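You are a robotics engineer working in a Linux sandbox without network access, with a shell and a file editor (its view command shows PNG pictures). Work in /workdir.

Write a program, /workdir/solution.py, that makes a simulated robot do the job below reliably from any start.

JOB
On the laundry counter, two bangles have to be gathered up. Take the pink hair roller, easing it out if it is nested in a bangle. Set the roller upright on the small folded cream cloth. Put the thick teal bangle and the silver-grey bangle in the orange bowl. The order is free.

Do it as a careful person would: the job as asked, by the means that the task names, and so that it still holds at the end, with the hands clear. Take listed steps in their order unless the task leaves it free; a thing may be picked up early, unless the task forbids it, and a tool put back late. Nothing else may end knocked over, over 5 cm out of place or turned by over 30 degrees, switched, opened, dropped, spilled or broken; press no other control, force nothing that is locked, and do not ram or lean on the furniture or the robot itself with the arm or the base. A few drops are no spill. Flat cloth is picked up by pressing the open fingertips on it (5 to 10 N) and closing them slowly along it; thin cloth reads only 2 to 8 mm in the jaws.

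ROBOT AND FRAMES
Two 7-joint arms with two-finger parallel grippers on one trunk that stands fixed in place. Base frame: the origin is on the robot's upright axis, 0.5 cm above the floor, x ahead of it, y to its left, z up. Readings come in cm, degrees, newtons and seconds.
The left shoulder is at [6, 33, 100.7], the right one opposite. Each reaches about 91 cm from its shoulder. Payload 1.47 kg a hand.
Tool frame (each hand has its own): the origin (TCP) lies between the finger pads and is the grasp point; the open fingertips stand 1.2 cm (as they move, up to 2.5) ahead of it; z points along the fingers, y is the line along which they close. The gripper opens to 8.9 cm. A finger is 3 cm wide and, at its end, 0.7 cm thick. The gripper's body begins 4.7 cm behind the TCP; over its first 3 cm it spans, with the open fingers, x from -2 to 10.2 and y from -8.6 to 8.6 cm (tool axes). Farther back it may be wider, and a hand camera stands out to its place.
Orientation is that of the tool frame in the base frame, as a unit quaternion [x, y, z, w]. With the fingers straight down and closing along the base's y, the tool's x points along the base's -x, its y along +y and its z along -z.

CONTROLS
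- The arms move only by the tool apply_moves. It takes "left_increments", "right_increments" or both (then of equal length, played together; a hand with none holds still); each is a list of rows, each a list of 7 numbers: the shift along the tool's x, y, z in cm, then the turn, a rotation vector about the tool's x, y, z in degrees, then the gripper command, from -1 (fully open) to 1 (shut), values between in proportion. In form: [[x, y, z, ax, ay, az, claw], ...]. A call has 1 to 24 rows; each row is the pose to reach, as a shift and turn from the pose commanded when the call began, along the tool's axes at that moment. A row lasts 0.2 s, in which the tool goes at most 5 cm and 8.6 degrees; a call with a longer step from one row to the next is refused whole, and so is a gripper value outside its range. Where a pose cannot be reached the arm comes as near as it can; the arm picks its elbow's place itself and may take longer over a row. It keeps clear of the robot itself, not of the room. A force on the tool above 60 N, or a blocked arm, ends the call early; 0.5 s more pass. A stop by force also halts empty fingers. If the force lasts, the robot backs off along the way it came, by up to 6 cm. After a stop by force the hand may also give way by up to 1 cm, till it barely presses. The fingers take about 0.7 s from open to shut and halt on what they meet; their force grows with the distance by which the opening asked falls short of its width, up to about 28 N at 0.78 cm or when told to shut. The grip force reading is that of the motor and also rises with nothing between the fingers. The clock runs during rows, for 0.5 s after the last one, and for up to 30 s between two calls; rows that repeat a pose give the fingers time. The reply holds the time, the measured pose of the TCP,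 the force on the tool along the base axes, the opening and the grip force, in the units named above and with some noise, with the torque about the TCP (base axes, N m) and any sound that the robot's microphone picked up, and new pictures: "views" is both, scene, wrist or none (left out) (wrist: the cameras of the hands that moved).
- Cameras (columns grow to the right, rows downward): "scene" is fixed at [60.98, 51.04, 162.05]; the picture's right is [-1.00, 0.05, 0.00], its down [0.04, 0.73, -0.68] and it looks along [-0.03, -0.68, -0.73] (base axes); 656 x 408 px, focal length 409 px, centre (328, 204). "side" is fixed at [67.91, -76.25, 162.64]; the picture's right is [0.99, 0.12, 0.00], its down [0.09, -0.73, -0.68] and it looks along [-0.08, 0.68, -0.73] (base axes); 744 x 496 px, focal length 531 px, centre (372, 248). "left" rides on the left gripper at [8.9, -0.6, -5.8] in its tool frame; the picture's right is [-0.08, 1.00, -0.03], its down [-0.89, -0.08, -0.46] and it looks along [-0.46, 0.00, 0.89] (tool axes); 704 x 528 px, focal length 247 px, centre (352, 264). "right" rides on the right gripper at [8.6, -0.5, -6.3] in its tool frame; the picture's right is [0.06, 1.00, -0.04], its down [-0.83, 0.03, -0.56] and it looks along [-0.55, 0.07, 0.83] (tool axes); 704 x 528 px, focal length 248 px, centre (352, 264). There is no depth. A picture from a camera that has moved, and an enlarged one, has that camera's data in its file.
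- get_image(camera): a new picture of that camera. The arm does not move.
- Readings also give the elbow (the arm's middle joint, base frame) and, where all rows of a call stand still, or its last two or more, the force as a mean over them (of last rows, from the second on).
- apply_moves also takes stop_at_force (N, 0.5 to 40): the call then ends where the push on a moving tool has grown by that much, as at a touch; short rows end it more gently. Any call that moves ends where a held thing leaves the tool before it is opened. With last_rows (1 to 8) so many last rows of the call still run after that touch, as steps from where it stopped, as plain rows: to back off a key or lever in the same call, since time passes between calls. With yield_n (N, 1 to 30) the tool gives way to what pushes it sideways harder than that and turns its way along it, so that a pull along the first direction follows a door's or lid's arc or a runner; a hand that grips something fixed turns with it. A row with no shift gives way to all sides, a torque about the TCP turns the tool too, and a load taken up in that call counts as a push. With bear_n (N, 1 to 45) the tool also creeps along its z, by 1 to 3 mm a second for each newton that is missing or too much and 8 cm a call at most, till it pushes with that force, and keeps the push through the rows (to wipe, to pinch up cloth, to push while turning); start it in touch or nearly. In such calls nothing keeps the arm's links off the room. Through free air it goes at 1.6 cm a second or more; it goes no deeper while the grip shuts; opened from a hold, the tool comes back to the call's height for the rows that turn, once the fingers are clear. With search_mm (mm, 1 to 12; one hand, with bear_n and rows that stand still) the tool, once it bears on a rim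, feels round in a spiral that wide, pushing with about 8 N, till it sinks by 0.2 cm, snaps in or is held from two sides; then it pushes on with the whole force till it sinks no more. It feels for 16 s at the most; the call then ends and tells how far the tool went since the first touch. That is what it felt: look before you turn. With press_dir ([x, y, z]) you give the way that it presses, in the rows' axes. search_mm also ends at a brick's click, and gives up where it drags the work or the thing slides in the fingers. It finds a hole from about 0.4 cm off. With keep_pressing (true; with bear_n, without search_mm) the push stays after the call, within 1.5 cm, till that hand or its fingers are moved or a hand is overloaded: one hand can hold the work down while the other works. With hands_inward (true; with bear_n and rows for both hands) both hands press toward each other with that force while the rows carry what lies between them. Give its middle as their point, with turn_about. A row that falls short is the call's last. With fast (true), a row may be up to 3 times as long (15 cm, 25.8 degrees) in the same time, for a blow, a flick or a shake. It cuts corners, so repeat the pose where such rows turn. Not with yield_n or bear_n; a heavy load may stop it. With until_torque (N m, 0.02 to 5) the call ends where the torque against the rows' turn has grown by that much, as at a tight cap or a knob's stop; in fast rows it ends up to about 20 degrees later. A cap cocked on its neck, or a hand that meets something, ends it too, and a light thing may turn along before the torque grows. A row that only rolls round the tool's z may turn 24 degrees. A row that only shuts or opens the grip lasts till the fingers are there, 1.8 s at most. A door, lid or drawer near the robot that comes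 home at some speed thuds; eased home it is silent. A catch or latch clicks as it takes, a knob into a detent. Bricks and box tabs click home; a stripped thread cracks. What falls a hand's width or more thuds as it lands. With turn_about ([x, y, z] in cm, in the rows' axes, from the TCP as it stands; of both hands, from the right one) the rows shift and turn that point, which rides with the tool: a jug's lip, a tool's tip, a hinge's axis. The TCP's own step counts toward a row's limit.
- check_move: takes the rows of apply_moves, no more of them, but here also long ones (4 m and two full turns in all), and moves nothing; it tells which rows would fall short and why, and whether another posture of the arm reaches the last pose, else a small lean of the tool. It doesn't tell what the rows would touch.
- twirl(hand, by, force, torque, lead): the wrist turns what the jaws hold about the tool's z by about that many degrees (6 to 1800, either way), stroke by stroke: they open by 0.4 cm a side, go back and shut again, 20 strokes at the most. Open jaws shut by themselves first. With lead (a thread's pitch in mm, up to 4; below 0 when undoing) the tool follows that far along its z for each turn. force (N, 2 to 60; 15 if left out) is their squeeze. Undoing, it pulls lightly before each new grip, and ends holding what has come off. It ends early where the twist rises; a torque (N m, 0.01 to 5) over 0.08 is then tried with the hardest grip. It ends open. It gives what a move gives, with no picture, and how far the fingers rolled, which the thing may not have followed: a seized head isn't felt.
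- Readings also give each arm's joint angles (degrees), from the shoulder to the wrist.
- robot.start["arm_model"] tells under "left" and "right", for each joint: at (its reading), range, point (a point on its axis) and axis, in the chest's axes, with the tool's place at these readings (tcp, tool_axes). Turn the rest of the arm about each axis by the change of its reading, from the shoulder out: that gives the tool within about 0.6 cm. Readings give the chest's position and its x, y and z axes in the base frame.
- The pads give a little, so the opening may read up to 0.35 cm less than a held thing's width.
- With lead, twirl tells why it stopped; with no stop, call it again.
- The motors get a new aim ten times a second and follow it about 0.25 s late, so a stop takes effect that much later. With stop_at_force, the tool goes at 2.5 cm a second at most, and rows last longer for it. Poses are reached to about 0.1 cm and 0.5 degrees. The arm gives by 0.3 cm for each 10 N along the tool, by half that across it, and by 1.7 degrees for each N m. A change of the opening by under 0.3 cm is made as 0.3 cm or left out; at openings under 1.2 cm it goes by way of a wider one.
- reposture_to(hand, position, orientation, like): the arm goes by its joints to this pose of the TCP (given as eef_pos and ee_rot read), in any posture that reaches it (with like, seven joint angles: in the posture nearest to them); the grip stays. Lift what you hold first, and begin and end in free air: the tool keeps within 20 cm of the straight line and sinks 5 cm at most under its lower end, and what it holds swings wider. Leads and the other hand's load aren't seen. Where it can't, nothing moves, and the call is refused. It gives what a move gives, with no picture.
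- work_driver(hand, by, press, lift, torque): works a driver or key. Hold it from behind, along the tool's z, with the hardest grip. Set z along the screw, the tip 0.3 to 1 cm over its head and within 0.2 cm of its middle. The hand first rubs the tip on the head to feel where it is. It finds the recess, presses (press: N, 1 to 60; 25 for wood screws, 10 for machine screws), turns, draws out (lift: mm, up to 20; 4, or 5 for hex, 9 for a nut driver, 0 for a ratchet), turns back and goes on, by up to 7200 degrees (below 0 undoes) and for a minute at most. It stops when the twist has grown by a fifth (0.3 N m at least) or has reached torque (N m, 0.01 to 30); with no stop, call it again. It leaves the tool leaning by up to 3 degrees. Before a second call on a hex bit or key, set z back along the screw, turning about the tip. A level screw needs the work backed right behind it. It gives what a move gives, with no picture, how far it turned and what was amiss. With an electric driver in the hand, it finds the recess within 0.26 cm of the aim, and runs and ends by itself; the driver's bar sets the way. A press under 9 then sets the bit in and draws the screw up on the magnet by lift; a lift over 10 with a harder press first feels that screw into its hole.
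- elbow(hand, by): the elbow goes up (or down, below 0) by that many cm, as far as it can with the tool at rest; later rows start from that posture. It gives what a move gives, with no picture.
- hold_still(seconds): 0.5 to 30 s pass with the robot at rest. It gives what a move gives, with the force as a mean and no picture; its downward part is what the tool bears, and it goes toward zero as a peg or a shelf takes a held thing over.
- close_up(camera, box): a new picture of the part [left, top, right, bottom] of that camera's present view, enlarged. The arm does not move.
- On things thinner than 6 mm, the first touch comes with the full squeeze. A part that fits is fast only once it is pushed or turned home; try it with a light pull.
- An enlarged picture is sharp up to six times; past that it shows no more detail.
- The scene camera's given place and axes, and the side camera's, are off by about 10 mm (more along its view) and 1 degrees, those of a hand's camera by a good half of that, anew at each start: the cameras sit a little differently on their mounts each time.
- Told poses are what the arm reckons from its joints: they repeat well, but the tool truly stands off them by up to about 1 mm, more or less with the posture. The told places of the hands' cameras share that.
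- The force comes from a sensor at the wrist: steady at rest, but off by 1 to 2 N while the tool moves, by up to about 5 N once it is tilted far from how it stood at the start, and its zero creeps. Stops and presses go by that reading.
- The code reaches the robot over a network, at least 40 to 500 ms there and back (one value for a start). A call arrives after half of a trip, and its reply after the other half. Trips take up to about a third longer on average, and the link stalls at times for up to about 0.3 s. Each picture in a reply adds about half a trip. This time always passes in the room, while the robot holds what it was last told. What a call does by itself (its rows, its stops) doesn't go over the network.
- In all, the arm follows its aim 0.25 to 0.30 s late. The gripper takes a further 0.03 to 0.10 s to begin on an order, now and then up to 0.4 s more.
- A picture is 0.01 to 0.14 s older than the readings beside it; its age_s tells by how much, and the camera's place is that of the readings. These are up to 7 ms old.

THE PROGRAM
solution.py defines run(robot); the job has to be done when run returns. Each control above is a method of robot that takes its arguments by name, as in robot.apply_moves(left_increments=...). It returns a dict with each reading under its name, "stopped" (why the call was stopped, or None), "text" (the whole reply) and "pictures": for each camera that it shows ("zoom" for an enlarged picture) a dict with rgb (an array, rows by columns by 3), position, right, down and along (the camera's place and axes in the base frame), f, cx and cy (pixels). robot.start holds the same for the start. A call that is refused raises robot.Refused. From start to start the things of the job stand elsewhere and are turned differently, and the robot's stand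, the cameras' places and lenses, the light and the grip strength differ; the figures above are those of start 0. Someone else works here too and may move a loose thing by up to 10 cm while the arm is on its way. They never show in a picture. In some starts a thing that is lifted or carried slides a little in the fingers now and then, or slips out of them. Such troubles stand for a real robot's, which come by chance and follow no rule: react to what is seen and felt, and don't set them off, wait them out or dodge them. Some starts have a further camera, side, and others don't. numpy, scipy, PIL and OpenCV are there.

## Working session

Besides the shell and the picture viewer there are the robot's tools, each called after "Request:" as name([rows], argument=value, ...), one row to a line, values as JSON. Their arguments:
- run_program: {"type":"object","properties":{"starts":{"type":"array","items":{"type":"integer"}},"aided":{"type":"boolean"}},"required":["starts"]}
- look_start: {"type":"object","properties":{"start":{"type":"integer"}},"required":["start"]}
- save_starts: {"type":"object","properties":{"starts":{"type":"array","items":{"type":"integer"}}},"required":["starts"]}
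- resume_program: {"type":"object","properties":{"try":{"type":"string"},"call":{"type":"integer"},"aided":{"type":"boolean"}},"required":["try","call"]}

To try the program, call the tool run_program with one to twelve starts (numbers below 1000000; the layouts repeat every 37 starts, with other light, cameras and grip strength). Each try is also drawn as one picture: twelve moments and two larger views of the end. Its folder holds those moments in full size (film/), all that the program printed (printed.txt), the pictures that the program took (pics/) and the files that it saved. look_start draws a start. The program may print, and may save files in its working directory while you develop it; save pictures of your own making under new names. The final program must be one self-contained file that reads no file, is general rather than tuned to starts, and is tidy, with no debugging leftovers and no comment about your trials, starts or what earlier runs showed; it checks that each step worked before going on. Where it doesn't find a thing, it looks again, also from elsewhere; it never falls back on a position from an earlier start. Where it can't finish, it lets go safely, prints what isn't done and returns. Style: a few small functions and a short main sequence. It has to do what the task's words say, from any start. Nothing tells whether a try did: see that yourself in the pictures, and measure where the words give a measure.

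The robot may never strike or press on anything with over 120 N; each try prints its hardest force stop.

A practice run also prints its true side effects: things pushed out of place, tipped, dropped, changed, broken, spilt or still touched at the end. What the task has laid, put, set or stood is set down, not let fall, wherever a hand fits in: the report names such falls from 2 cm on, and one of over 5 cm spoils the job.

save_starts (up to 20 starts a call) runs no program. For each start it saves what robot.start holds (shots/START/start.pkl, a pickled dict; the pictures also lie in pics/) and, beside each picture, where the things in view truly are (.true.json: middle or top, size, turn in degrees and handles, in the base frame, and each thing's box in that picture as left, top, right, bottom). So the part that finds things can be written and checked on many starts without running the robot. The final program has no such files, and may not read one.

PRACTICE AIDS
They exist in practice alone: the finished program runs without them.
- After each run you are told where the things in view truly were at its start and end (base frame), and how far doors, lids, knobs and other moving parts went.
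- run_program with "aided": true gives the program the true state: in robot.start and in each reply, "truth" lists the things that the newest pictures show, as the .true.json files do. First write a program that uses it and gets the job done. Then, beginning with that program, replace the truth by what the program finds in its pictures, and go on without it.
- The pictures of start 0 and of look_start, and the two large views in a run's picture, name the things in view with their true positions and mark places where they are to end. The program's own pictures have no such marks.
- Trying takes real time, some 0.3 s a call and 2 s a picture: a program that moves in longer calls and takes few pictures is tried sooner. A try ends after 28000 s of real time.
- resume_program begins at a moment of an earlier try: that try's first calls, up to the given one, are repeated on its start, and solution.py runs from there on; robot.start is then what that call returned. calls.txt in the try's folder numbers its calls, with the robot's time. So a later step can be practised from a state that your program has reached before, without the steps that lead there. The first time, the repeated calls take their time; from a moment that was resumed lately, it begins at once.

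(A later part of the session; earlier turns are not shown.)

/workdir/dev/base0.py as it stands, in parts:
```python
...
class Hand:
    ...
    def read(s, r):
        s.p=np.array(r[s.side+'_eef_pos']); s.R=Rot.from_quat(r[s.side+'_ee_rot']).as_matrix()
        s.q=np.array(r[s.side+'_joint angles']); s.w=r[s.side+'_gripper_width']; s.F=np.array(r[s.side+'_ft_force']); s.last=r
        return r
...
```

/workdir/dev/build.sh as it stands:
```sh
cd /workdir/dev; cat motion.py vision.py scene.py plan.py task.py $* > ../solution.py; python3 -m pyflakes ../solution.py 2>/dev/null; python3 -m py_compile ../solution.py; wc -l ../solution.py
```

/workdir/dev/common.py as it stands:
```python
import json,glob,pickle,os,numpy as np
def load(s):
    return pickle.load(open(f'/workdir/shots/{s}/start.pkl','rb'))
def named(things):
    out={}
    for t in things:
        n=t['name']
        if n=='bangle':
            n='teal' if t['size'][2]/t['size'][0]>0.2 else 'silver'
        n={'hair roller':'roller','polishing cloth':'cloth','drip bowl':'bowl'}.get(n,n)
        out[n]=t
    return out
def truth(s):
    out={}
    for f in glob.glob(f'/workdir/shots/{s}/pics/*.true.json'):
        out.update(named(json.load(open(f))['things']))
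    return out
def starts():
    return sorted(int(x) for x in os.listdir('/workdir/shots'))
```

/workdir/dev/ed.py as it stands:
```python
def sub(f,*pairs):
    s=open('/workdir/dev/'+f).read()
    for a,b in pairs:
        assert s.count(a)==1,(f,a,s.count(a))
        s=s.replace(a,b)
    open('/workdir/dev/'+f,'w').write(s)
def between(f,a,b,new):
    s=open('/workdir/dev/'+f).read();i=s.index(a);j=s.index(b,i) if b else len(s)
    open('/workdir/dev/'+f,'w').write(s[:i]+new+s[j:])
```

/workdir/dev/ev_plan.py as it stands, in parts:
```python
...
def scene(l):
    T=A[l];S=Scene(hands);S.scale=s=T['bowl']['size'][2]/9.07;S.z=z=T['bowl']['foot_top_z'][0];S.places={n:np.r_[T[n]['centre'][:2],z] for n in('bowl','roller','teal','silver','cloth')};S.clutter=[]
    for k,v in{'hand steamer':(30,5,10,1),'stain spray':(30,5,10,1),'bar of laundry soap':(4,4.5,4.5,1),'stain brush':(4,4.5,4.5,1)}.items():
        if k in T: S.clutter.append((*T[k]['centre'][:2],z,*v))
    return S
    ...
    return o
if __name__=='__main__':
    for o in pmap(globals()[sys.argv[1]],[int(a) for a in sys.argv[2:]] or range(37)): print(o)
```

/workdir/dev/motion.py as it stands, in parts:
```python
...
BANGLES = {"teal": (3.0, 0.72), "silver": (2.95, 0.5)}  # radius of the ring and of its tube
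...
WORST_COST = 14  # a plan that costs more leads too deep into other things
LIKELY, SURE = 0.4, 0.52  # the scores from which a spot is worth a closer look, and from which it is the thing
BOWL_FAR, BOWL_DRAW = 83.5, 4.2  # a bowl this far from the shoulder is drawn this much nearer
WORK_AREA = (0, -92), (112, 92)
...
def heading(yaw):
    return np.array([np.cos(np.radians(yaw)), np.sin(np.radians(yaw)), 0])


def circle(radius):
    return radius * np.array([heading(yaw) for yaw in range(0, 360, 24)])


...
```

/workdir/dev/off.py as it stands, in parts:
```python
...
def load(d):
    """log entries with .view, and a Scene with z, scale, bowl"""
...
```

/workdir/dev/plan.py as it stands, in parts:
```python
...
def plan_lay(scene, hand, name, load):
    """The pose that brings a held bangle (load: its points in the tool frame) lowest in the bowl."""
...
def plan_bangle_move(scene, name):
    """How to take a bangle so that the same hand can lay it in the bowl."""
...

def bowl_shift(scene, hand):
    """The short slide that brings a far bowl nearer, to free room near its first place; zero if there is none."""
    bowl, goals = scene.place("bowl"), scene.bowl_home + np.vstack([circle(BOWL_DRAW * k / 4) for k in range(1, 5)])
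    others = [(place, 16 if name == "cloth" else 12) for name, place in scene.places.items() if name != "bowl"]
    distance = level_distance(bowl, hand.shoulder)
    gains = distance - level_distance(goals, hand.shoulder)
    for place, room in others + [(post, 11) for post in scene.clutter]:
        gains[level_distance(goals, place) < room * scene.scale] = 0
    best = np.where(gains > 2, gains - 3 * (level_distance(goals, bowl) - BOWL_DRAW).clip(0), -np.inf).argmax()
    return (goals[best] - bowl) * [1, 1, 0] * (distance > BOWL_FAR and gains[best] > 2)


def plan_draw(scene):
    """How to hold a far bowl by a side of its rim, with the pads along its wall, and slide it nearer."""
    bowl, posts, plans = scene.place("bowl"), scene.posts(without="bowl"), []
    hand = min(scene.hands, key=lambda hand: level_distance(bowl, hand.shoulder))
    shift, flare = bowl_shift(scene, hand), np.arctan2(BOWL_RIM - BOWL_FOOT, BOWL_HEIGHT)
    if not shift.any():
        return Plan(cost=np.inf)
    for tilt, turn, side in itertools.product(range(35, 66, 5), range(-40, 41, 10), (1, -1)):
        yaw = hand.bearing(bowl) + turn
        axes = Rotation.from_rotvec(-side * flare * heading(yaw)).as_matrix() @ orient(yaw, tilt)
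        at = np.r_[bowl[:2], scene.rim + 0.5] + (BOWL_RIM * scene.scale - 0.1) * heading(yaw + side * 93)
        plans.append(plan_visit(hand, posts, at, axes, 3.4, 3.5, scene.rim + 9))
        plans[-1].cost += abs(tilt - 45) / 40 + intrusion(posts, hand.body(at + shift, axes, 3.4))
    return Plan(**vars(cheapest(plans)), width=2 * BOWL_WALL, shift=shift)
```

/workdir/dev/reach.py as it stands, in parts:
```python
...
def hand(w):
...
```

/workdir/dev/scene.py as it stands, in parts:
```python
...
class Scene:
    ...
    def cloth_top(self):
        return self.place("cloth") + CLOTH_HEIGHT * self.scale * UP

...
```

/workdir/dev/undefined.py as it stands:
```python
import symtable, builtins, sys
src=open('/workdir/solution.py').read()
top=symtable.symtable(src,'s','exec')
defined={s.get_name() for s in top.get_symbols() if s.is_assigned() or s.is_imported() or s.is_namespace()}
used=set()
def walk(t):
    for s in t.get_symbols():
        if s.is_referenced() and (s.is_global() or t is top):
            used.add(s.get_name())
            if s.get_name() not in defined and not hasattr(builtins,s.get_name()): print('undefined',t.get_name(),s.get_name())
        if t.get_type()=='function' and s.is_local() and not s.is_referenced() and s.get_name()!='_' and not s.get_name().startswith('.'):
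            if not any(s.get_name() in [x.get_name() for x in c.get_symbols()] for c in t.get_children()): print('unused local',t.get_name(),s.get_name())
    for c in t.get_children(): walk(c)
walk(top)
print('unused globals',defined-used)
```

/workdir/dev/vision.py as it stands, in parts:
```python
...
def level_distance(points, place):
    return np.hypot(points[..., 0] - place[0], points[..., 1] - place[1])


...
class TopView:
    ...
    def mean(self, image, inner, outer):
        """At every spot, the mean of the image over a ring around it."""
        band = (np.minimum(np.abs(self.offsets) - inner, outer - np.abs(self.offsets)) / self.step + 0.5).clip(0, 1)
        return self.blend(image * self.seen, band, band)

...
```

```bash
cd /workdir/dev && sed -i "s/S.clutter=\[\]$/S.clutter=[];S.bowl_home=S.places['bowl']/" ev_plan.py && python3 - <<'E'
s=open('/workdir/dev/ev_plan.py').read()
s=s.replace("if __name__","""def seq(S):
    P=S.places;P['roller']=S.cloth_top();o=''
    for n in BANGLES:
        d=plan_draw(S)
        if d.cost<WORST_COST: P['bowl']=P['bowl']+d.shift;o+='[draw %.1f c%.1f home %.1f]'%(np.linalg.norm(d.shift),d.cost,level_distance(P['bowl'],S.bowl_home))
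        p=plan_bangle_move(S,n)
        if p.cost<np.inf:
            q=plan_lay(S,p.hand,n,p.load);G=(q.at+p.load@q.axes.T)[:,2]-S.z-.3-BANGLES[n][1]*S.scale;o+=' c%.0f/%.1f'%(p.cost,G.mean())
        else: o+=' NONE'
        del P[n]
    return o
def draws(l):
    rng=np.random.default_rng(l);o=str(l)+seq(scene(l))
    for k in range(5):
        for _ in range(200):
            S=scene(l);P=S.places;n='bowl';d=rng.uniform(5,10);p=P[n]+d*heading(rng.uniform(0,360));r=dict(bowl=7,cloth=8,silver=4,teal=4)
            if all(level_distance(p,P[m])>(r[m]+r[n])*S.scale+.5 for m in r if m!=n) and all(level_distance(p,c)>r[n]+5 for c in S.clutter):break
        P[n]=p;D=min(level_distance(p,h.shoulder) for h in hands)
        if D>82: o+=' || %.0f,%.0f '%(d,D)+seq(S)
    return o
if __name__""")
open('/workdir/dev/ev_plan.py','w').write(s)
E
time python3 ev_plan.py draws
```

```text
Still running in the background as job /tmp/bash_jobs.1000/031348f634f8 (pid 7618).
```

```bash
cat /tmp/bash_jobs.1000/031348f634f8/stdout /tmp/bash_jobs.1000/031348f634f8/stderr | cut -c1-330; nproc
```

```text
0 c1/0.9 c1/0.9 || 5,87 [draw 4.2 c0.1 home 1.0] c1/1.1 c1/1.1 || 9,89 [draw 5.2 c0.3 home 4.2] c3/2.3[draw 4.1 c0.0 home 2.1] c1/0.9 || 8,89 [draw 4.3 c0.2 home 4.2] c3/2.3[draw 4.1 c0.0 home 2.1] c1/0.9 || 9,91 [draw 4.9 c0.4 home 4.2] c4/2.6[draw 4.0 c0.1 home 1.0] c1/0.9
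1 c1/0.5 c1/0.7 || 8,83  c3/2.6 c3/2.6 || 8,84 [draw 3.8 c0.1 home 4.2] c2/1.6 c2/1.3
2 c1/0.9 c1/0.7
3 c1/0.9 c1/0.7
4 c1/0.9 c1/0.8
5 c1/0.8 c1/0.6
6[draw 4.2 c0.1 home 4.2] c1/1.1 c1/1.1 || 8,85  c3/2.0 c3/2.0 || 7,84  c1/1.1 c1/1.1 || 8,85 [draw 8.2 c0.0 home 4.2] c1/1.1 c1/1.1 || 8,94  NONE NONE
7 c1/0.8 c1/0.8 || 8,85 [draw 4.1 c0.1 home 4.2] c2/1.5 c2/1.5 || 9,84 [draw 4.9 c0.0 home 4.2] c1/1.2 c1/1.2 || 7,84 [draw 3.9 c0.0 home 3.1] c1/0.8 c1/0.8
8 c1/0.9 c1/0.9 || 6,82  c1/1.1 c1/0.9
9 c1/0.9 c1/0.9 || 9,84 [draw 4.7 c0.0 home 4.2] c1/0.9 c1/0.9 || 9,84 [draw 5.5 c0.0 home 4.2] c1/0.9 c1/0.9
10 c1/0.7 c1/0.7 || 9,83  c1/1.1 c1/1.1 || 8,82  c1/0.9 c1/0.9
11 c1/0.9 c1/0.8 || 8,83  c2/1.7 c2/1.8
12[draw 4.2 c0.0 home 4.2] c1/0.8 c1/0.8 || 6,89 [draw 3.8 c0.2 home 3.2] c3/2.0[draw 4.4 c0.0 home 4.2] c1/0.8 || 8,91 [draw 4.2 c0.5 home 4.2] c5/3.3[draw 4.1 c0.1 home 2.1] c2/1.4 || 9,88 [draw 5.8 c0.2 home 4.2] c2/1.7[draw 3.4 c0.0 home 4.2] c1/0.8
13 c1/1.2 c1/1.1 || 9,86 [draw 5.6 c0.1 home 4.2] c1/1.2 c1/1.1 || 9,85  c3/2.0 c3/2.2 || 5,87 [draw 4.3 c0.1 home 3.1] c1/1.2 c1/1.1 || 8,90 [draw 3.9 c0.4 home 4.2] c4/3.1[draw 4.0 c0.1 home 1.0] c1/1.1 || 10,92 [draw 5.4 c0.5 home 4.2] c4/3.1[draw 4.0 c0.1 home 1.0] c1/1.1
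14 c1/1.0 c1/0.5
15 c1/0.8 c1/0.6 || 7,86 [draw 3.8 c0.1 home 3.2] c1/0.8 c1/0.8 || 8,86 [draw 4.1 c0.1 home 4.2] c1/0.8 c1/0.6 || 7,86 [draw 4.3 c0.1 home 3.1] c1/0.8 c1/0.6
16 c1/0.8 c1/0.6 || 9,88 [draw 5.6 c0.2 home 4.2] c2/1.6[draw 4.1 c0.0 home 2.1] c1/0.6 || 5,85 [draw 4.0 c0.0 home 4.2] c1/0.8 c1/0.6
17 c1/0.9 c1/0.8 || 9,84 [draw 5.3 c0.1 home 4.2] c1/1.2 c1/0.7 || 9,87 [draw 4.5 c0.2 home 4.2] c2/1.5 c2/1.2
18 c1/0.9 c1/0.9
19 c1/0.9 c1/0.8 || 7,83  c2/1.5 c2/1.4 || 6,83  c2/1.5 c2/1.4 || 7,82  c2/1.5 c2/1.2
20 c1/1.0 c1/0.5 || 7,84 [draw 4.3 c0.0 home 3.2] c1/1.0 c1/0.9
21 c1/0.8 c1/0.6 || 8,84 [draw 4.0 c0.0 home 4.2] c1/0.8 c1/0.6
22[draw 4.2 c0.2 home 4.2] c2/1.6 c2/1.6 || 7,92 [draw 5.1 c0.6 home 4.2] c5/3.5[draw 3.4 c0.2 home 4.2] c3/2.0 || 5,84  c2/1.6 c2/1.5 || 7,95  NONE NONE || 9,91 [draw 5.3 c0.5 home 4.2] c6/3.9[draw 3.4 c0.2 home 4.2] c3/2.0 || 5,83  c2/1.3 c2/1.3
23[draw 4.2 c0.1 home 4.2] c1/1.2 c1/1.1 || 8,82  c1/1.0 c1/0.9 || 6,89 [draw 4.7 c0.3 home 4.2] c3/2.2[draw 3.4 c0.0 home 4.2] c1/1.1 || 6,86 [draw 4.0 c0.1 home 4.2] c2/1.4 c2/1.5
24 c1/0.9 c1/0.8
25 c1/0.5 c1/0.8 || 6,85 [draw 4.0 c0.0 home 2.1] c1/0.5 c2/1.1
26 c1/0.9 c1/0.9
27 c1/0.8 c1/0.8 || 6,83  c1/1.0 c2/1.0
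28 c2/1.3 c2/1.3 || 9,87 [draw 5.1 c0.3 home 4.2] c4/2.8[draw 4.4 c0.1 home 3.2] c1/0.8 || 9,90 [draw 4.8 c0.6 home 4.2] c6/4.0[draw 4.0 c0.2 home 1.0] c2/1.3 || 9,90 [draw 5.2 c0.5 home 4.2] c5/3.5[draw 4.1 c0.2 home 2.1] c2/1.5
29 c2/1.3 c1/1.0 || 6,86 [draw 4.3 c0.2 home 2.1] c2/1.7 c2/1.3
30 c1/0.8 c1/0.8 || 7,83  c2/1.4 c2/1.5
31 c1/0.9 c1/0.9 || 10,87 [draw 5.3 c0.2 home 4.2] c2/1.5 c2/1.6 || 8,87 [draw 4.3 c0.2 home 4.2] c2/1.5 c2/1.6 || 8,85 [draw 4.2 c0.1 home 4.2] c1/1.2 c1/1.2
32 c1/0.6 c1/0.7 || 8,84 [draw 4.5 c0.0 home 4.2] c2/1.4 c2/0.9 || 8,83  c4/1.7 c4/1.3
33 c1/1.0 c1/0.5
34[draw 4.2 c0.2 home 4.2] c2/1.2 c2/1.2 || 5,89 [draw 4.0 c0.4 home 4.2] c4/2.9[draw 3.4 c0.1 home 4.2] c2/1.3 || 7,87 [draw 5.3 c0.2 home 4.2] c3/2.2 c3/2.3 || 9,93 [draw 5.4 c0.9 home 4.2] NONE[draw 4.4 c0.3 home 3.2] c3/2.5 || 8,93  NONE NONE
35 c1/1.0 c1/0.8 || 10,89 [draw 5.5 c0.4 home 4.2] c3/2.2 c3/2.2 || 5,84 [draw 4.4 c0.1 home 2.1] c1/1.2 c1/0.7 || 7,86 [draw 4.3 c0.2 home 3.2] c2/1.3 c2/1.3 || 9,88 [draw 5.1 c0.3 home 4.2] c2/1.9 c2/1.8
36 c1/1.0 c1/0.9 || 6,85 [draw 4.4 c0.0 home 4.2] c1/0.9 c1/0.9

real	11m43.301s
user	19m25.988s
sys	3m33.757s
2
```

```bash
cd /workdir/dev && python3 - <<'E'
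from ed import *
between('plan.py','def bowl_shift(','def plan_draw(','''def bowl_shift(scene, hand):
    """The slide through free room that brings a far bowl nearer and leaves it about where it first stood, if any."""
    bowl, goals = scene.place("bowl"), scene.bowl_home + np.vstack([circle(BOWL_DRAW * k / 3) for k in (1, 2, 3)])
    others = [(place, 16 if name == "cloth" else 12) for name, place in scene.places.items() if name != "bowl"]
    for place, room in others + [(post, 12) for post in scene.clutter]:
        closest = level_distance(np.linspace(bowl, goals, 5), place).min(0)
        goals = goals[closest > min(room * scene.scale, level_distance(bowl, place) - 0.3)]
    now, then = level_distance(bowl, hand.shoulder), level_distance(goals, hand.shoulder)
    if now < BOWL_FAR or not (then < now - 2).any():
        return None
    return (goals[(then.clip(BOWL_FAR - BOWL_DRAW) + level_distance(goals, bowl) / 4).argmin()] - bowl) * [1, 1, 0]


''')
sub('plan.py',('if not shift.any():','if shift is None:'))
sub('motion.py',('# a bowl this far from the shoulder is drawn this much nearer','# a bowl this far from the shoulder is drawn nearer, up to this far from its place'))
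s=open('ev_plan.py').read()
s=s.replace("if __name__","""def shifts(l):
    rng=np.random.default_rng(l);o=str(l)
    for k in range(7):
        for _ in range(200):
            S=scene(l);P=S.places;n='bowl';d=rng.uniform(5,10)*(k>0);p=P[n]+d*heading(rng.uniform(0,360));r=dict(bowl=7,cloth=8,silver=4,teal=4)
            if k==0 or all(level_distance(p,P[m])>(r[m]+r[n])*S.scale+.5 for m in r if m!=n) and all(level_distance(p,c)>r[n]+5 for c in S.clutter):break
        P[n]=p;P['roller']=S.cloth_top();f=lambda p:min(level_distance(p,h.shoulder) for h in hands)
        if f(p)>83.5:
            q=plan_draw(S);o+=' | %.0f,%.0f'%(d,f(p))
            if q.cost<np.inf: o+='->%.0f len %.1f c%.1f'%(f(p+q.shift),np.linalg.norm(q.shift),q.cost)
            else: o+=' none' if bowl_shift(S,min(hands,key=lambda h:level_distance(p,h.shoulder))) is None else ' unreachable'
    return o
if __name__""")
open('ev_plan.py','w').write(s)
E
sh build.sh; python3 undefined.py | grep -v "unused local"; awk 'length>120' ../solution.py; time python3 ev_plan.py shifts | grep '|'
```

```text
957 ../solution.py
unused globals {'run'}
0 | 5,87->79 len 7.9 c0.1 | 9,89->80 len 9.9 c0.3 | 8,89->79 len 9.5 c0.2 | 9,91->79 len 11.8 c0.4 | 9,91->79 len 11.9 c0.5 | 9,86->79 len 9.0 c0.1
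1 | 8,84->79 len 5.0 c0.1
6 | 0,87->83 len 4.2 c0.1 | 7,84 none | 8,85->83 len 6.5 c0.0 | 8,94 unreachable | 5,89->83 len 8.0 c0.3 | 5,92->83 len 9.1 c0.6
7 | 9,84->79 len 6.2 c0.0 | 7,84->79 len 5.0 c0.0
8 | 10,86->79 len 7.0 c0.1
9 | 9,84->80 len 4.7 c0.0 | 9,84->80 len 5.5 c0.0 | 7,85->79 len 6.0 c0.0
12 | 0,84->80 len 4.2 c0.0 | 8,91->80 len 12.2 c0.5 | 9,88->80 len 10.6 c0.2 | 7,89->80 len 10.0 c0.3 | 8,91->80 len 12.1 c0.4
13 | 9,85 none | 5,87->79 len 8.5 c0.1 | 8,90->79 len 11.8 c0.4 | 10,92->79 len 13.0 c0.5 | 6,84->80 len 5.1 c0.0
15 | 7,86->79 len 7.2 c0.1 | 8,86->79 len 7.3 c0.1 | 7,86->79 len 7.4 c0.1 | 8,86->80 len 6.4 c0.1
16 | 9,88->79 len 10.4 c0.2 | 5,85->79 len 5.7 c0.0 | 10,91->79 len 13.2 c0.4
17 | 9,87->79 len 7.5 c0.2
20 | 7,84->79 len 4.2 c0.0
21 | 8,84->79 len 5.4 c0.0
22 | 0,88->84 len 4.2 c0.2 | 5,84 none | 7,95 unreachable | 9,91->84 len 9.8 c0.5 | 8,96 unreachable | 7,87 none
23 | 0,86->82 len 4.2 c0.1 | 6,89->82 len 7.8 c0.3 | 6,86->82 len 5.7 c0.1
25 | 7,84->79 len 5.0 c0.0
27 | 9,85->79 len 6.6 c0.0
28 | 9,90->79 len 11.4 c0.6 | 9,90->79 len 11.1 c0.5 | 9,90->79 len 11.4 c0.6
29 | 6,86->79 len 7.0 c0.2 | 10,87->79 len 9.3 c0.2
31 | 8,87->79 len 7.3 c0.2 | 8,85->79 len 6.2 c0.1 | 7,84->79 len 6.1 c0.1
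32 | 8,84->79 len 5.7 c0.0
34 | 0,86->82 len 4.2 c0.2 | 7,87->82 len 7.0 c0.2 | 9,93->82 len 12.6 c0.9 | 8,93 unreachable | 9,92->82 len 11.8 c0.7 | 9,95 unreachable
35 | 10,89->79 len 9.5 c0.4 | 5,84->79 len 5.2 c0.1 | 7,86->79 len 6.7 c0.2 | 9,88->79 len 8.5 c0.3 | 5,84->79 len 4.4 c0.0
36 | 6,85->78 len 7.7 c0.0
real	0m4.390s
user	0m7.410s
sys	0m0.155s
```

```bash
cd /workdir/dev && python3 - <<'E'
from ed import *
sub('plan.py',('''    return (goals[(then.clip(BOWL_FAR - BOWL_DRAW) + level_distance(goals, bowl) / 4).argmin()] - bowl) * [1, 1, 0]
''','''    costs = then.clip(BOWL_FAR - BOWL_DRAW) + level_distance(goals, scene.bowl_home) / 2
    return (goals[costs.argmin()] - bowl) * [1, 1, 0]
'''))
E
sh build.sh; python3 undefined.py | grep -v "unused local"; python3 ev_plan.py shifts 0 6 12 16 22 23 34| grep '|'; sh build.sh dbg.py
```

```text
958 ../solution.py
unused globals {'run'}
0 | 5,87->79 len 7.9 c0.1 | 9,89->79 len 11.7 c0.3 | 8,89->79 len 10.5 c0.2 | 9,91->79 len 11.8 c0.4 | 9,91->79 len 11.9 c0.5 | 9,86->79 len 9.7 c0.1
6 | 0,87->83 len 4.2 c0.1 | 7,84 none | 8,85->83 len 8.2 c0.0 | 8,94 unreachable | 5,89->83 len 8.0 c0.3 | 5,92->83 len 9.1 c0.6
12 | 0,84->80 len 4.2 c0.0 | 8,91->80 len 12.2 c0.5 | 9,88->80 len 12.0 c0.2 | 7,89->80 len 11.0 c0.3 | 8,91->80 len 12.1 c0.4
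16 | 9,88->79 len 10.4 c0.2 | 5,85->80 len 6.1 c0.0 | 10,91->80 len 12.0 c0.4
22 | 0,88->84 len 4.2 c0.2 | 5,84 none | 7,95 unreachable | 9,91->84 len 11.4 c0.5 | 8,96 unreachable | 7,87 none
23 | 0,86->82 len 4.2 c0.1 | 6,89->82 len 8.8 c0.3 | 6,86->82 len 7.3 c0.1
34 | 0,86->82 len 4.2 c0.2 | 7,87->82 len 8.6 c0.2 | 9,93->82 len 12.6 c0.9 | 8,93 unreachable | 9,92->82 len 11.8 c0.7 | 9,95 unreachable
1028 ../solution.py
```

Request:
run_program(starts=[3753,3749,3760,3796], aided=true)

```text
start 3753: the program ran to its end; ended at 1081 s after 461 calls; force stops 0; side effects: none; picture: runs/018_start3753/film.png
truly, at the start (base frame, cm): hair roller middle [89.1, 15.1, 83.5], turned -151.0 degrees; polishing cloth middle [75.3, 26.1, 81.3], turned 96.0 degrees; bangle middle [89.1, 15.1, 81.4], turned -151.0 degrees; drip bowl middle [82.4, 5.0, 84.9], turned 107.0 degrees; bangle middle [71.4, -21.2, 81.2], turned 171.0 degrees
truly, at the end (base frame, cm): hair roller middle [90.2, 13.2, 83.5], turned -150.0 degrees; polishing cloth middle [75.3, 26.1, 81.3], turned 96.0 degrees; bangle middle [90.0, 13.7, 81.4], turned -155.0 degrees; drip bowl middle [78.2, 9.2, 84.9], turned 108.0 degrees; bangle middle [78.8, 9.9, 81.6], turned -144.0 degrees
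truly, parts that move: stain spray trigger turns from 0 (shut) to 20 (open) degrees: -0 at the start, -0 to -0 on the way, -0 at the end
tool got
Trouble: the left hand was stopped: stopped in row 5 (left hand): the force on the tool changed by as much as was asked; the commanded pose now lies on the row's line, as far along as the tool got
Trouble: the left hand was stopped: stopped in row 4 (left hand): the force on the tool changed by as much as was asked; the commanded pose now lies on the row's line, as far along as the tool got
Trouble: the teal bangle or the bowl does not show where it was
Trouble: there is no clear way to the teal bangle
Trouble: there is no clear way to the teal bangle
Trouble: there is no clear way to the teal bangle
Trouble: there is no clear way to the teal bangle
Trouble: there is no clear way to the teal bangle
Trouble: there is no clear way to the teal bangle
Trouble: the left hand was stopped: stopped in row 6 (left hand): the force on the tool changed by as much as was asked; the commanded pose now lies on the row's line, as far along as the tool got
Trouble: the left hand was stopped: stopped in row 6 (left hand): the force on the tool changed by as much as was asked; the commanded pose now lies on the row's line, as far along as the tool got
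Trouble: the left hand was stopped: stopped in row 5 (left hand): the force on the tool changed by as much as was asked; the commanded pose now lies on the row's line, as far along as the tool got
Trouble: the left hand was stopped: stopped in row 6 (left hand): the force on the tool changed by as much as was asked; the commanded pose now lies on the row's line, as far along as the tool got
Trouble: the left hand was stopped: stopped in row 6 (left hand): the force on the tool changed by as much as was asked; the commanded pose now lies on the row's line, as far along as the tool got
Trouble: the left hand was stopped: stopped in row 3 (left hand): the force on the tool changed by as much as was asked; the commanded pose now lies on the row's line, as far along as the tool got
Trouble: the left hand was stopped: stopped in row 4 (left hand): the force on the tool changed by as much as was asked; the commanded pose now lies on the row's line, as far along as the tool got
Trouble: the left hand was stopped: stopped in row 6 (left hand): the force on the tool changed by as much as was asked; the commanded pose now lies on the row's line, as far along as the tool got
NOT DONE: the hair roller has not been seen upright on the cloth.
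NOT DONE: the teal bangle has not been seen in the bowl.
The silver bangle is in the bowl.

start 3749: the program ran to its end; ended at 226 s after 94 calls; force stops 0; side effects: none; picture: runs/018_start3749/film.png
truly, at the start (base frame, cm): hair roller middle [64.8, 1.1, 85.1], turned -23.0 degrees; polishing cloth middle [83.9, 10.9, 82.8], turned -80.0 degrees; bangle middle [64.8, 1.1, 82.9], turned -23.0 degrees; drip bowl middle [86.0, -8.3, 86.6], turned 69.0 degrees; bangle middle [62.1, -22.7, 82.8], turned -75.0 degrees
truly, at the end (base frame, cm): hair roller middle [83.7, 10.9, 86.2], turned -11.0 degrees; polishing cloth middle [83.9, 10.9, 82.8], turned -80.0 degrees; bangle middle [82.2, -7.7, 83.3], turned -27.0 degrees; drip bowl middle [82.0, -9.0, 86.6], turned 70.0 degrees; bangle middle [79.9, -9.9, 84.0], turned -30.0 degrees
truly, parts that move: tumble dryer door turns from 0 (shut) to 130 (open) degrees: 0 at the start, 0 to 0 on the way, 0 at the end
The hair roller is upright on the cloth.
The teal bangle is in the bowl.
The silver bangle is in the bowl.

start 3760: the program ran to its end; ended at 232 s after 94 calls; force stops 0; side effects: none; picture: runs/018_start3760/film.png
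truly, at the start (base frame, cm): hair roller middle [50.7, 1.9, 88.1], turned -99.0 degrees; polishing cloth middle [63.7, 32.4, 85.7], turned 139.0 degrees; bangle middle [50.7, 1.9, 85.8], turned -99.0 degrees; drip bowl middle [87.5, 4.1, 89.5], turned 33.0 degrees; bangle middle [65.6, -12.9, 85.6], turned -69.0 degrees
truly, at the end (base frame, cm): hair roller middle [63.4, 32.2, 89.2], turned -64.0 degrees; polishing cloth middle [63.8, 32.4, 85.8], turned 139.0 degrees; bangle middle [83.4, 5.2, 86.2], turned -57.0 degrees; drip bowl middle [83.4, 4.9, 89.5], turned 33.0 degrees; bangle middle [81.1, 5.5, 87.1], turned -7.0 degrees
truly, parts that move: stain spray trigger turns from 0 (shut) to 20 (open) degrees: -0 at the start, -0 to -0 on the way, -0 at the end; laundry chest duster drawer slides from 0 (shut) to 381 (open) mm: 68.6 at the start, 68.6 to 68.6 on the way, 68.6 at the end; hand steamer steam switch slides from 0 (shut) to 14 (open) mm: 0 at the start, 0 to 0 on the way, 0 at the end
The hair roller is upright on the cloth.
The teal bangle is in the bowl.
The silver bangle is in the bowl.

start 3796: the program ran to its end; ended at 235 s after 95 calls; force stops 0; side effects: none; picture: runs/018_start3796/film.png
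truly, at the start (base frame, cm): hair roller middle [67.2, 19.8, 86.6], turned -105.0 degrees; polishing cloth middle [87.0, 21.7, 84.3], turned -2.0 degrees; bangle middle [67.2, 19.8, 84.4], turned -105.0 degrees; drip bowl middle [90.1, -6.3, 88.1], turned 170.0 degrees; bangle middle [68.2, -34.4, 84.2], turned -40.0 degrees
truly, at the end (base frame, cm): hair roller middle [86.9, 21.8, 87.8], turned -101.0 degrees; polishing cloth middle [87.0, 21.7, 84.3], turned -2.0 degrees; bangle middle [87.0, -6.9, 84.8], turned -108.0 degrees; drip bowl middle [86.0, -7.0, 88.1], turned 170.0 degrees; bangle middle [86.0, -6.4, 85.9], turned 3.0 degrees
truly, parts that move: hand steamer steam switch slides from 0 (shut) to 13 (open) mm: 0 at the start, 0 to 0 on the way, 0 at the end; stain spray trigger turns from 0 (shut) to 20 (open) degrees: -0 at the start, -0 to -0 on the way, -0 at the end
The hair roller is upright on the cloth.
The teal bangle is in the bowl.
The silver bangle is in the bowl.
```

```bash
cd /workdir/runs/018_start3753 && grep -v "survey" trace.txt | grep -v "search\|back_off\|/travel" | sed 's/ q \[.*\]//; s/the force on the tool changed.*//' | cut -c1-170 | head -70
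```

```text
    l t 0.0  [ 32.96  21.12 113.54] w 8.87 F [0.0, 0.0, 0.0]  
    r t 0.0  [ 37.02 -12.82 113.18] w 8.87 F [0.0, 0.0, 0.0]  
  learn 15.5s [(94, 77, 30), (98, -44, 30), (99, -7, 30), (70, -58, 4), (77, -46, 4), (85, -32, 4), (94, 53, 4), (95, 73, 4), (99, 88, 4), (101, -7, 4)] [array([-0.19, -0
  plan roller left cost 1.2 tilt 50 turn -35 roll -0 [88.73 15.39 85.64]
    l t 74.3 take/grip [85.9  18.89 97.96] w 4.81 F [-0.1, -0.2, 0.0]  
    l t 79.4 take [88.64 15.44 88.38] w 4.81 F [-0.3, -0.1, 0.1]  
      moved bowl [82.4  5.  84.9] -> [78.5  9.2 84.9] tilt 0 in tool [-5.1 12.  14.3] -> [-4.2 11.7  0.4]
  TROUBLE the hair roller or the bowl does not show where it was
  plan roller left cost 5.1 tilt 35 turn 5 roll -0 [88.71 15.2  85.64]
    l t 90.5 take/grip [85.77 15.47 97.97] w 4.81 F [0.0, 0.1, 0.1]  
    l t 95.4 take [88.72 15.12 88.44] w 4.81 F [-0.2, 0.1, 0.3]  
    l t 98.5 take [88.74 15.19 86.87] w 4.81 F [-0.4, -0.1, 0.2] stopped in row 5 (left hand): 
  TROUBLE the left hand was stopped: stopped in row 5 (left hand): 
  plan roller left cost 6.2 tilt 40 turn 25 roll -0 [88.7  15.05 85.64]
    l t 107.6 take/grip [85.4  14.22 98.  ] w 4.81 F [-0.1, -0.1, -0.1]  
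    l t 112.6 take [88.6  15.06 88.53] w 4.81 F [-0.5, -0.2, 0.0]  
    l t 115.5 take [88.72 15.1  86.63] w 4.81 F [-0.9, 0.1, 0.7] stopped in row 6 (left hand): 
  TROUBLE the left hand was stopped: stopped in row 6 (left hand): 
  learn 15.0s [(93, 81, 30), (99, -44, 30), (99, -7, 30), (70, -58, 4), (72, -71, 4), (77, -46, 4), (85, -32, 4), (94, 53, 4), (94, 73, 4), (99, 88, 4), (102, -7, 4), (10
  plan roller left cost 5.6 tilt 35 turn -10 roll -0 [88.79 15.31 85.65]
    l t 192.4 take/grip [86.12 16.72 97.86] w 4.75 F [-0.1, -0.1, 0.3]  
    l t 197.2 take [88.69 15.24 88.39] w 4.75 F [0.0, 0.0, 0.0]  
    l t 200.1 take [88.78 15.32 87.27] w 4.75 F [0.1, -0.2, 0.4] stopped in row 5 (left hand): 
      moved bowl [78.6  9.3 84.9] -> [78.2  9.1 84.9] tilt 0 in tool [-7.9  9.3 -1.3] -> [-7.5  9.7 -2.4]
  TROUBLE the left hand was stopped: stopped in row 5 (left hand): 
  plan roller left cost 6.8 tilt 35 turn 5 roll -0 [88.71 15.13 85.65]
    l t 210.5 take/grip [85.79 15.42 97.92] w 4.75 F [-0.3, 0.0, 0.3]  
    l t 215.3 take [88.61 15.21 88.5 ] w 4.75 F [-0.1, 0.1, 0.3]  
    l t 218.5 take [88.71 15.2  86.78] w 4.75 F [-0.1, 0.2, 0.6] stopped in row 6 (left hand): 
  TROUBLE the left hand was stopped: stopped in row 6 (left hand): 
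  plan roller left cost 6.1 tilt 65 turn -45 roll 0 [88.79 15.43 85.65]
    l t 228.6 take/grip [85.46 20.54 98.01] w 4.75 F [0.0, -0.2, 0.2]  
    l t 234.0 take [88.83 15.47 88.49] w 4.75 F [0.0, -0.1, 0.1]  
    l t 236.9 take [88.81 15.48 87.97] w 4.75 F [0.1, 0.0, 0.3] stopped in row 4 (left hand): 
  TROUBLE the left hand was stopped: stopped in row 4 (left hand): 
  plan roller left cost 6.8 tilt 40 turn 20 roll -0 [88.71 15.04 85.65]
    l t 247.8 take/grip [85.26 14.44 98.02] w 4.75 F [0.0, -0.1, 0.1]  
    l t 252.7 take [88.71 15.05 88.44] w 4.75 F [-0.2, -0.2, 0.2]  
    l t 255.7 take [88.73 15.   86.7 ] w 4.75 F [-0.6, -0.3, 0.8] stopped in row 6 (left hand): 
  TROUBLE the left hand was stopped: stopped in row 6 (left hand): 
  learn 16.0s [(92, 78, 30), (98, -44, 30), (99, -7, 30), (70, -58, 4), (72, -71, 4), (76, -70, 4), (77, -46, 4), (85, -32, 4), (95, 53, 4), (95, 73, 4), (99, 88, 4), (10
  plan roller left cost 7.2 tilt 35 turn -10 roll -0 [88.75 15.2  85.67]
    l t 332.7 take/grip [85.76 16.51 98.04] w 4.75 F [0.5, -0.2, 0.4]  
    l t 337.6 take [88.79 15.38 88.35] w 4.75 F [0.8, 0.7, -0.2]  
    l t 340.4 take [88.76 15.19 87.35] w 4.75 F [0.6, -0.3, 0.4] stopped in row 5 (left hand): 
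  TROUBLE the left hand was stopped: stopped in row 5 (left hand): 
  plan teal left cost 11.2 tilt 60 turn -32 roll -0 [90.11 17.55 83.19]
    l t 352.8 take/grip [86.27 21.26 94.9 ] w 3.28 F [0.5, -0.3, 0.4]  
    l t 357.1 take [88.86 18.68 88.8 ] w 3.28 F [0.5, 0.2, 3.0] stopped in row 4 (left hand): 
  TROUBLE the left hand was stopped: stopped in row 4 (left hand): 
  plan teal left cost 12.1 tilt 40 turn -14 roll -0 [89.68 17.62 83.49]
    l t 369.2 take/grip [86.74 18.92 95.03] w 3.28 F [0.2, 0.0, 0.2]  
    l t 373.9 take [89.67 17.71 86.15] w 3.28 F [1.2, 0.8, 3.7]  
      moved roller [89.3 14.9 83.5] -> [90.2 13.2 83.5] tilt 0 in tool [-4.3  2.6 11.4] -> [0.1 3.9 3.6]
      moved teal [89.1 15.1 81.4] -> [89.9 13.7 81.4] tilt 0 in tool [-5.9  2.5 12.9] -> [-1.7  3.5  4.8]
  TROUBLE the teal bangle or the bowl does not show where it was
  TROUBLE there is no clear way to the teal bangle
  learn 16.9s [(94, 78, 30), (98, -44, 30), (99, -7, 30), (70, -58, 4), (72, -71, 4), (76, -46, 4), (76, -74, 4), (76, -70, 4), (85, -32, 4), (94, 54, 4), (94, 72, 4), (9
  TROUBLE there is no clear way to the teal bangle
  learn 14.4s [(92, 81, 30), (99, -44, 30), (99, -7, 30), (70, -57, 4), (72, -71, 4), (77, -46, 4), (85, -32, 4), (94, 53, 4), (95, 73, 4), (99, 88, 4), (102, -7, 4), (99
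  TROUBLE there is no clear way to the teal bangle
  learn 16.8s [(92, 78, 30), (98, -44, 30), (99, -7, 30), (70, -58, 4), (72, -71, 4), (76, -71, 4), (77, -46, 4), (85, -32, 4), (94, 53, 4), (95, 73, 4), (99, 88, 4), (10
  TROUBLE there is no clear way to the teal bangle
  learn 8.1s [(94, 78, 30), (98, -44, 30), (99, -7, 30), (70, -58, 4), (72, -71, 4), (76, -71, 4), (77, -46, 4), (85, -32, 4), (94, 53, 4), (95, 73, 4), (99, 88, 4), (101
  TROUBLE there is no clear way to the teal bangle
  learn 8.3s [(93, 81, 30), (99, -45, 30), (99, -7, 30), (70, -58, 4), (72, -71, 4), (77, -46, 4), (85, -32, 4), (94, 53, 4), (95, 73, 4), (98, 88, 4), (102, -7, 4), (100
  TROUBLE there is no clear way to the teal bangle
  learn 8.4s [(93, 78, 30), (98, -44, 30), (99, -7, 30), (71, -58, 4), (72, -71, 4), (76, -70, 4), (78, -47, 4), (85, -32, 4), (95, 53, 4), (95, 73, 4), (99, 88, 4), (102
  plan silver left cost 1.1 tilt 40 turn -4 roll -0 [ 69.15 -22.72  83.47]
    l t 779.9 take/grip [ 67.14 -20.48  94.94] w 2.95 F [-0.1, 0.1, 1.0]  
```

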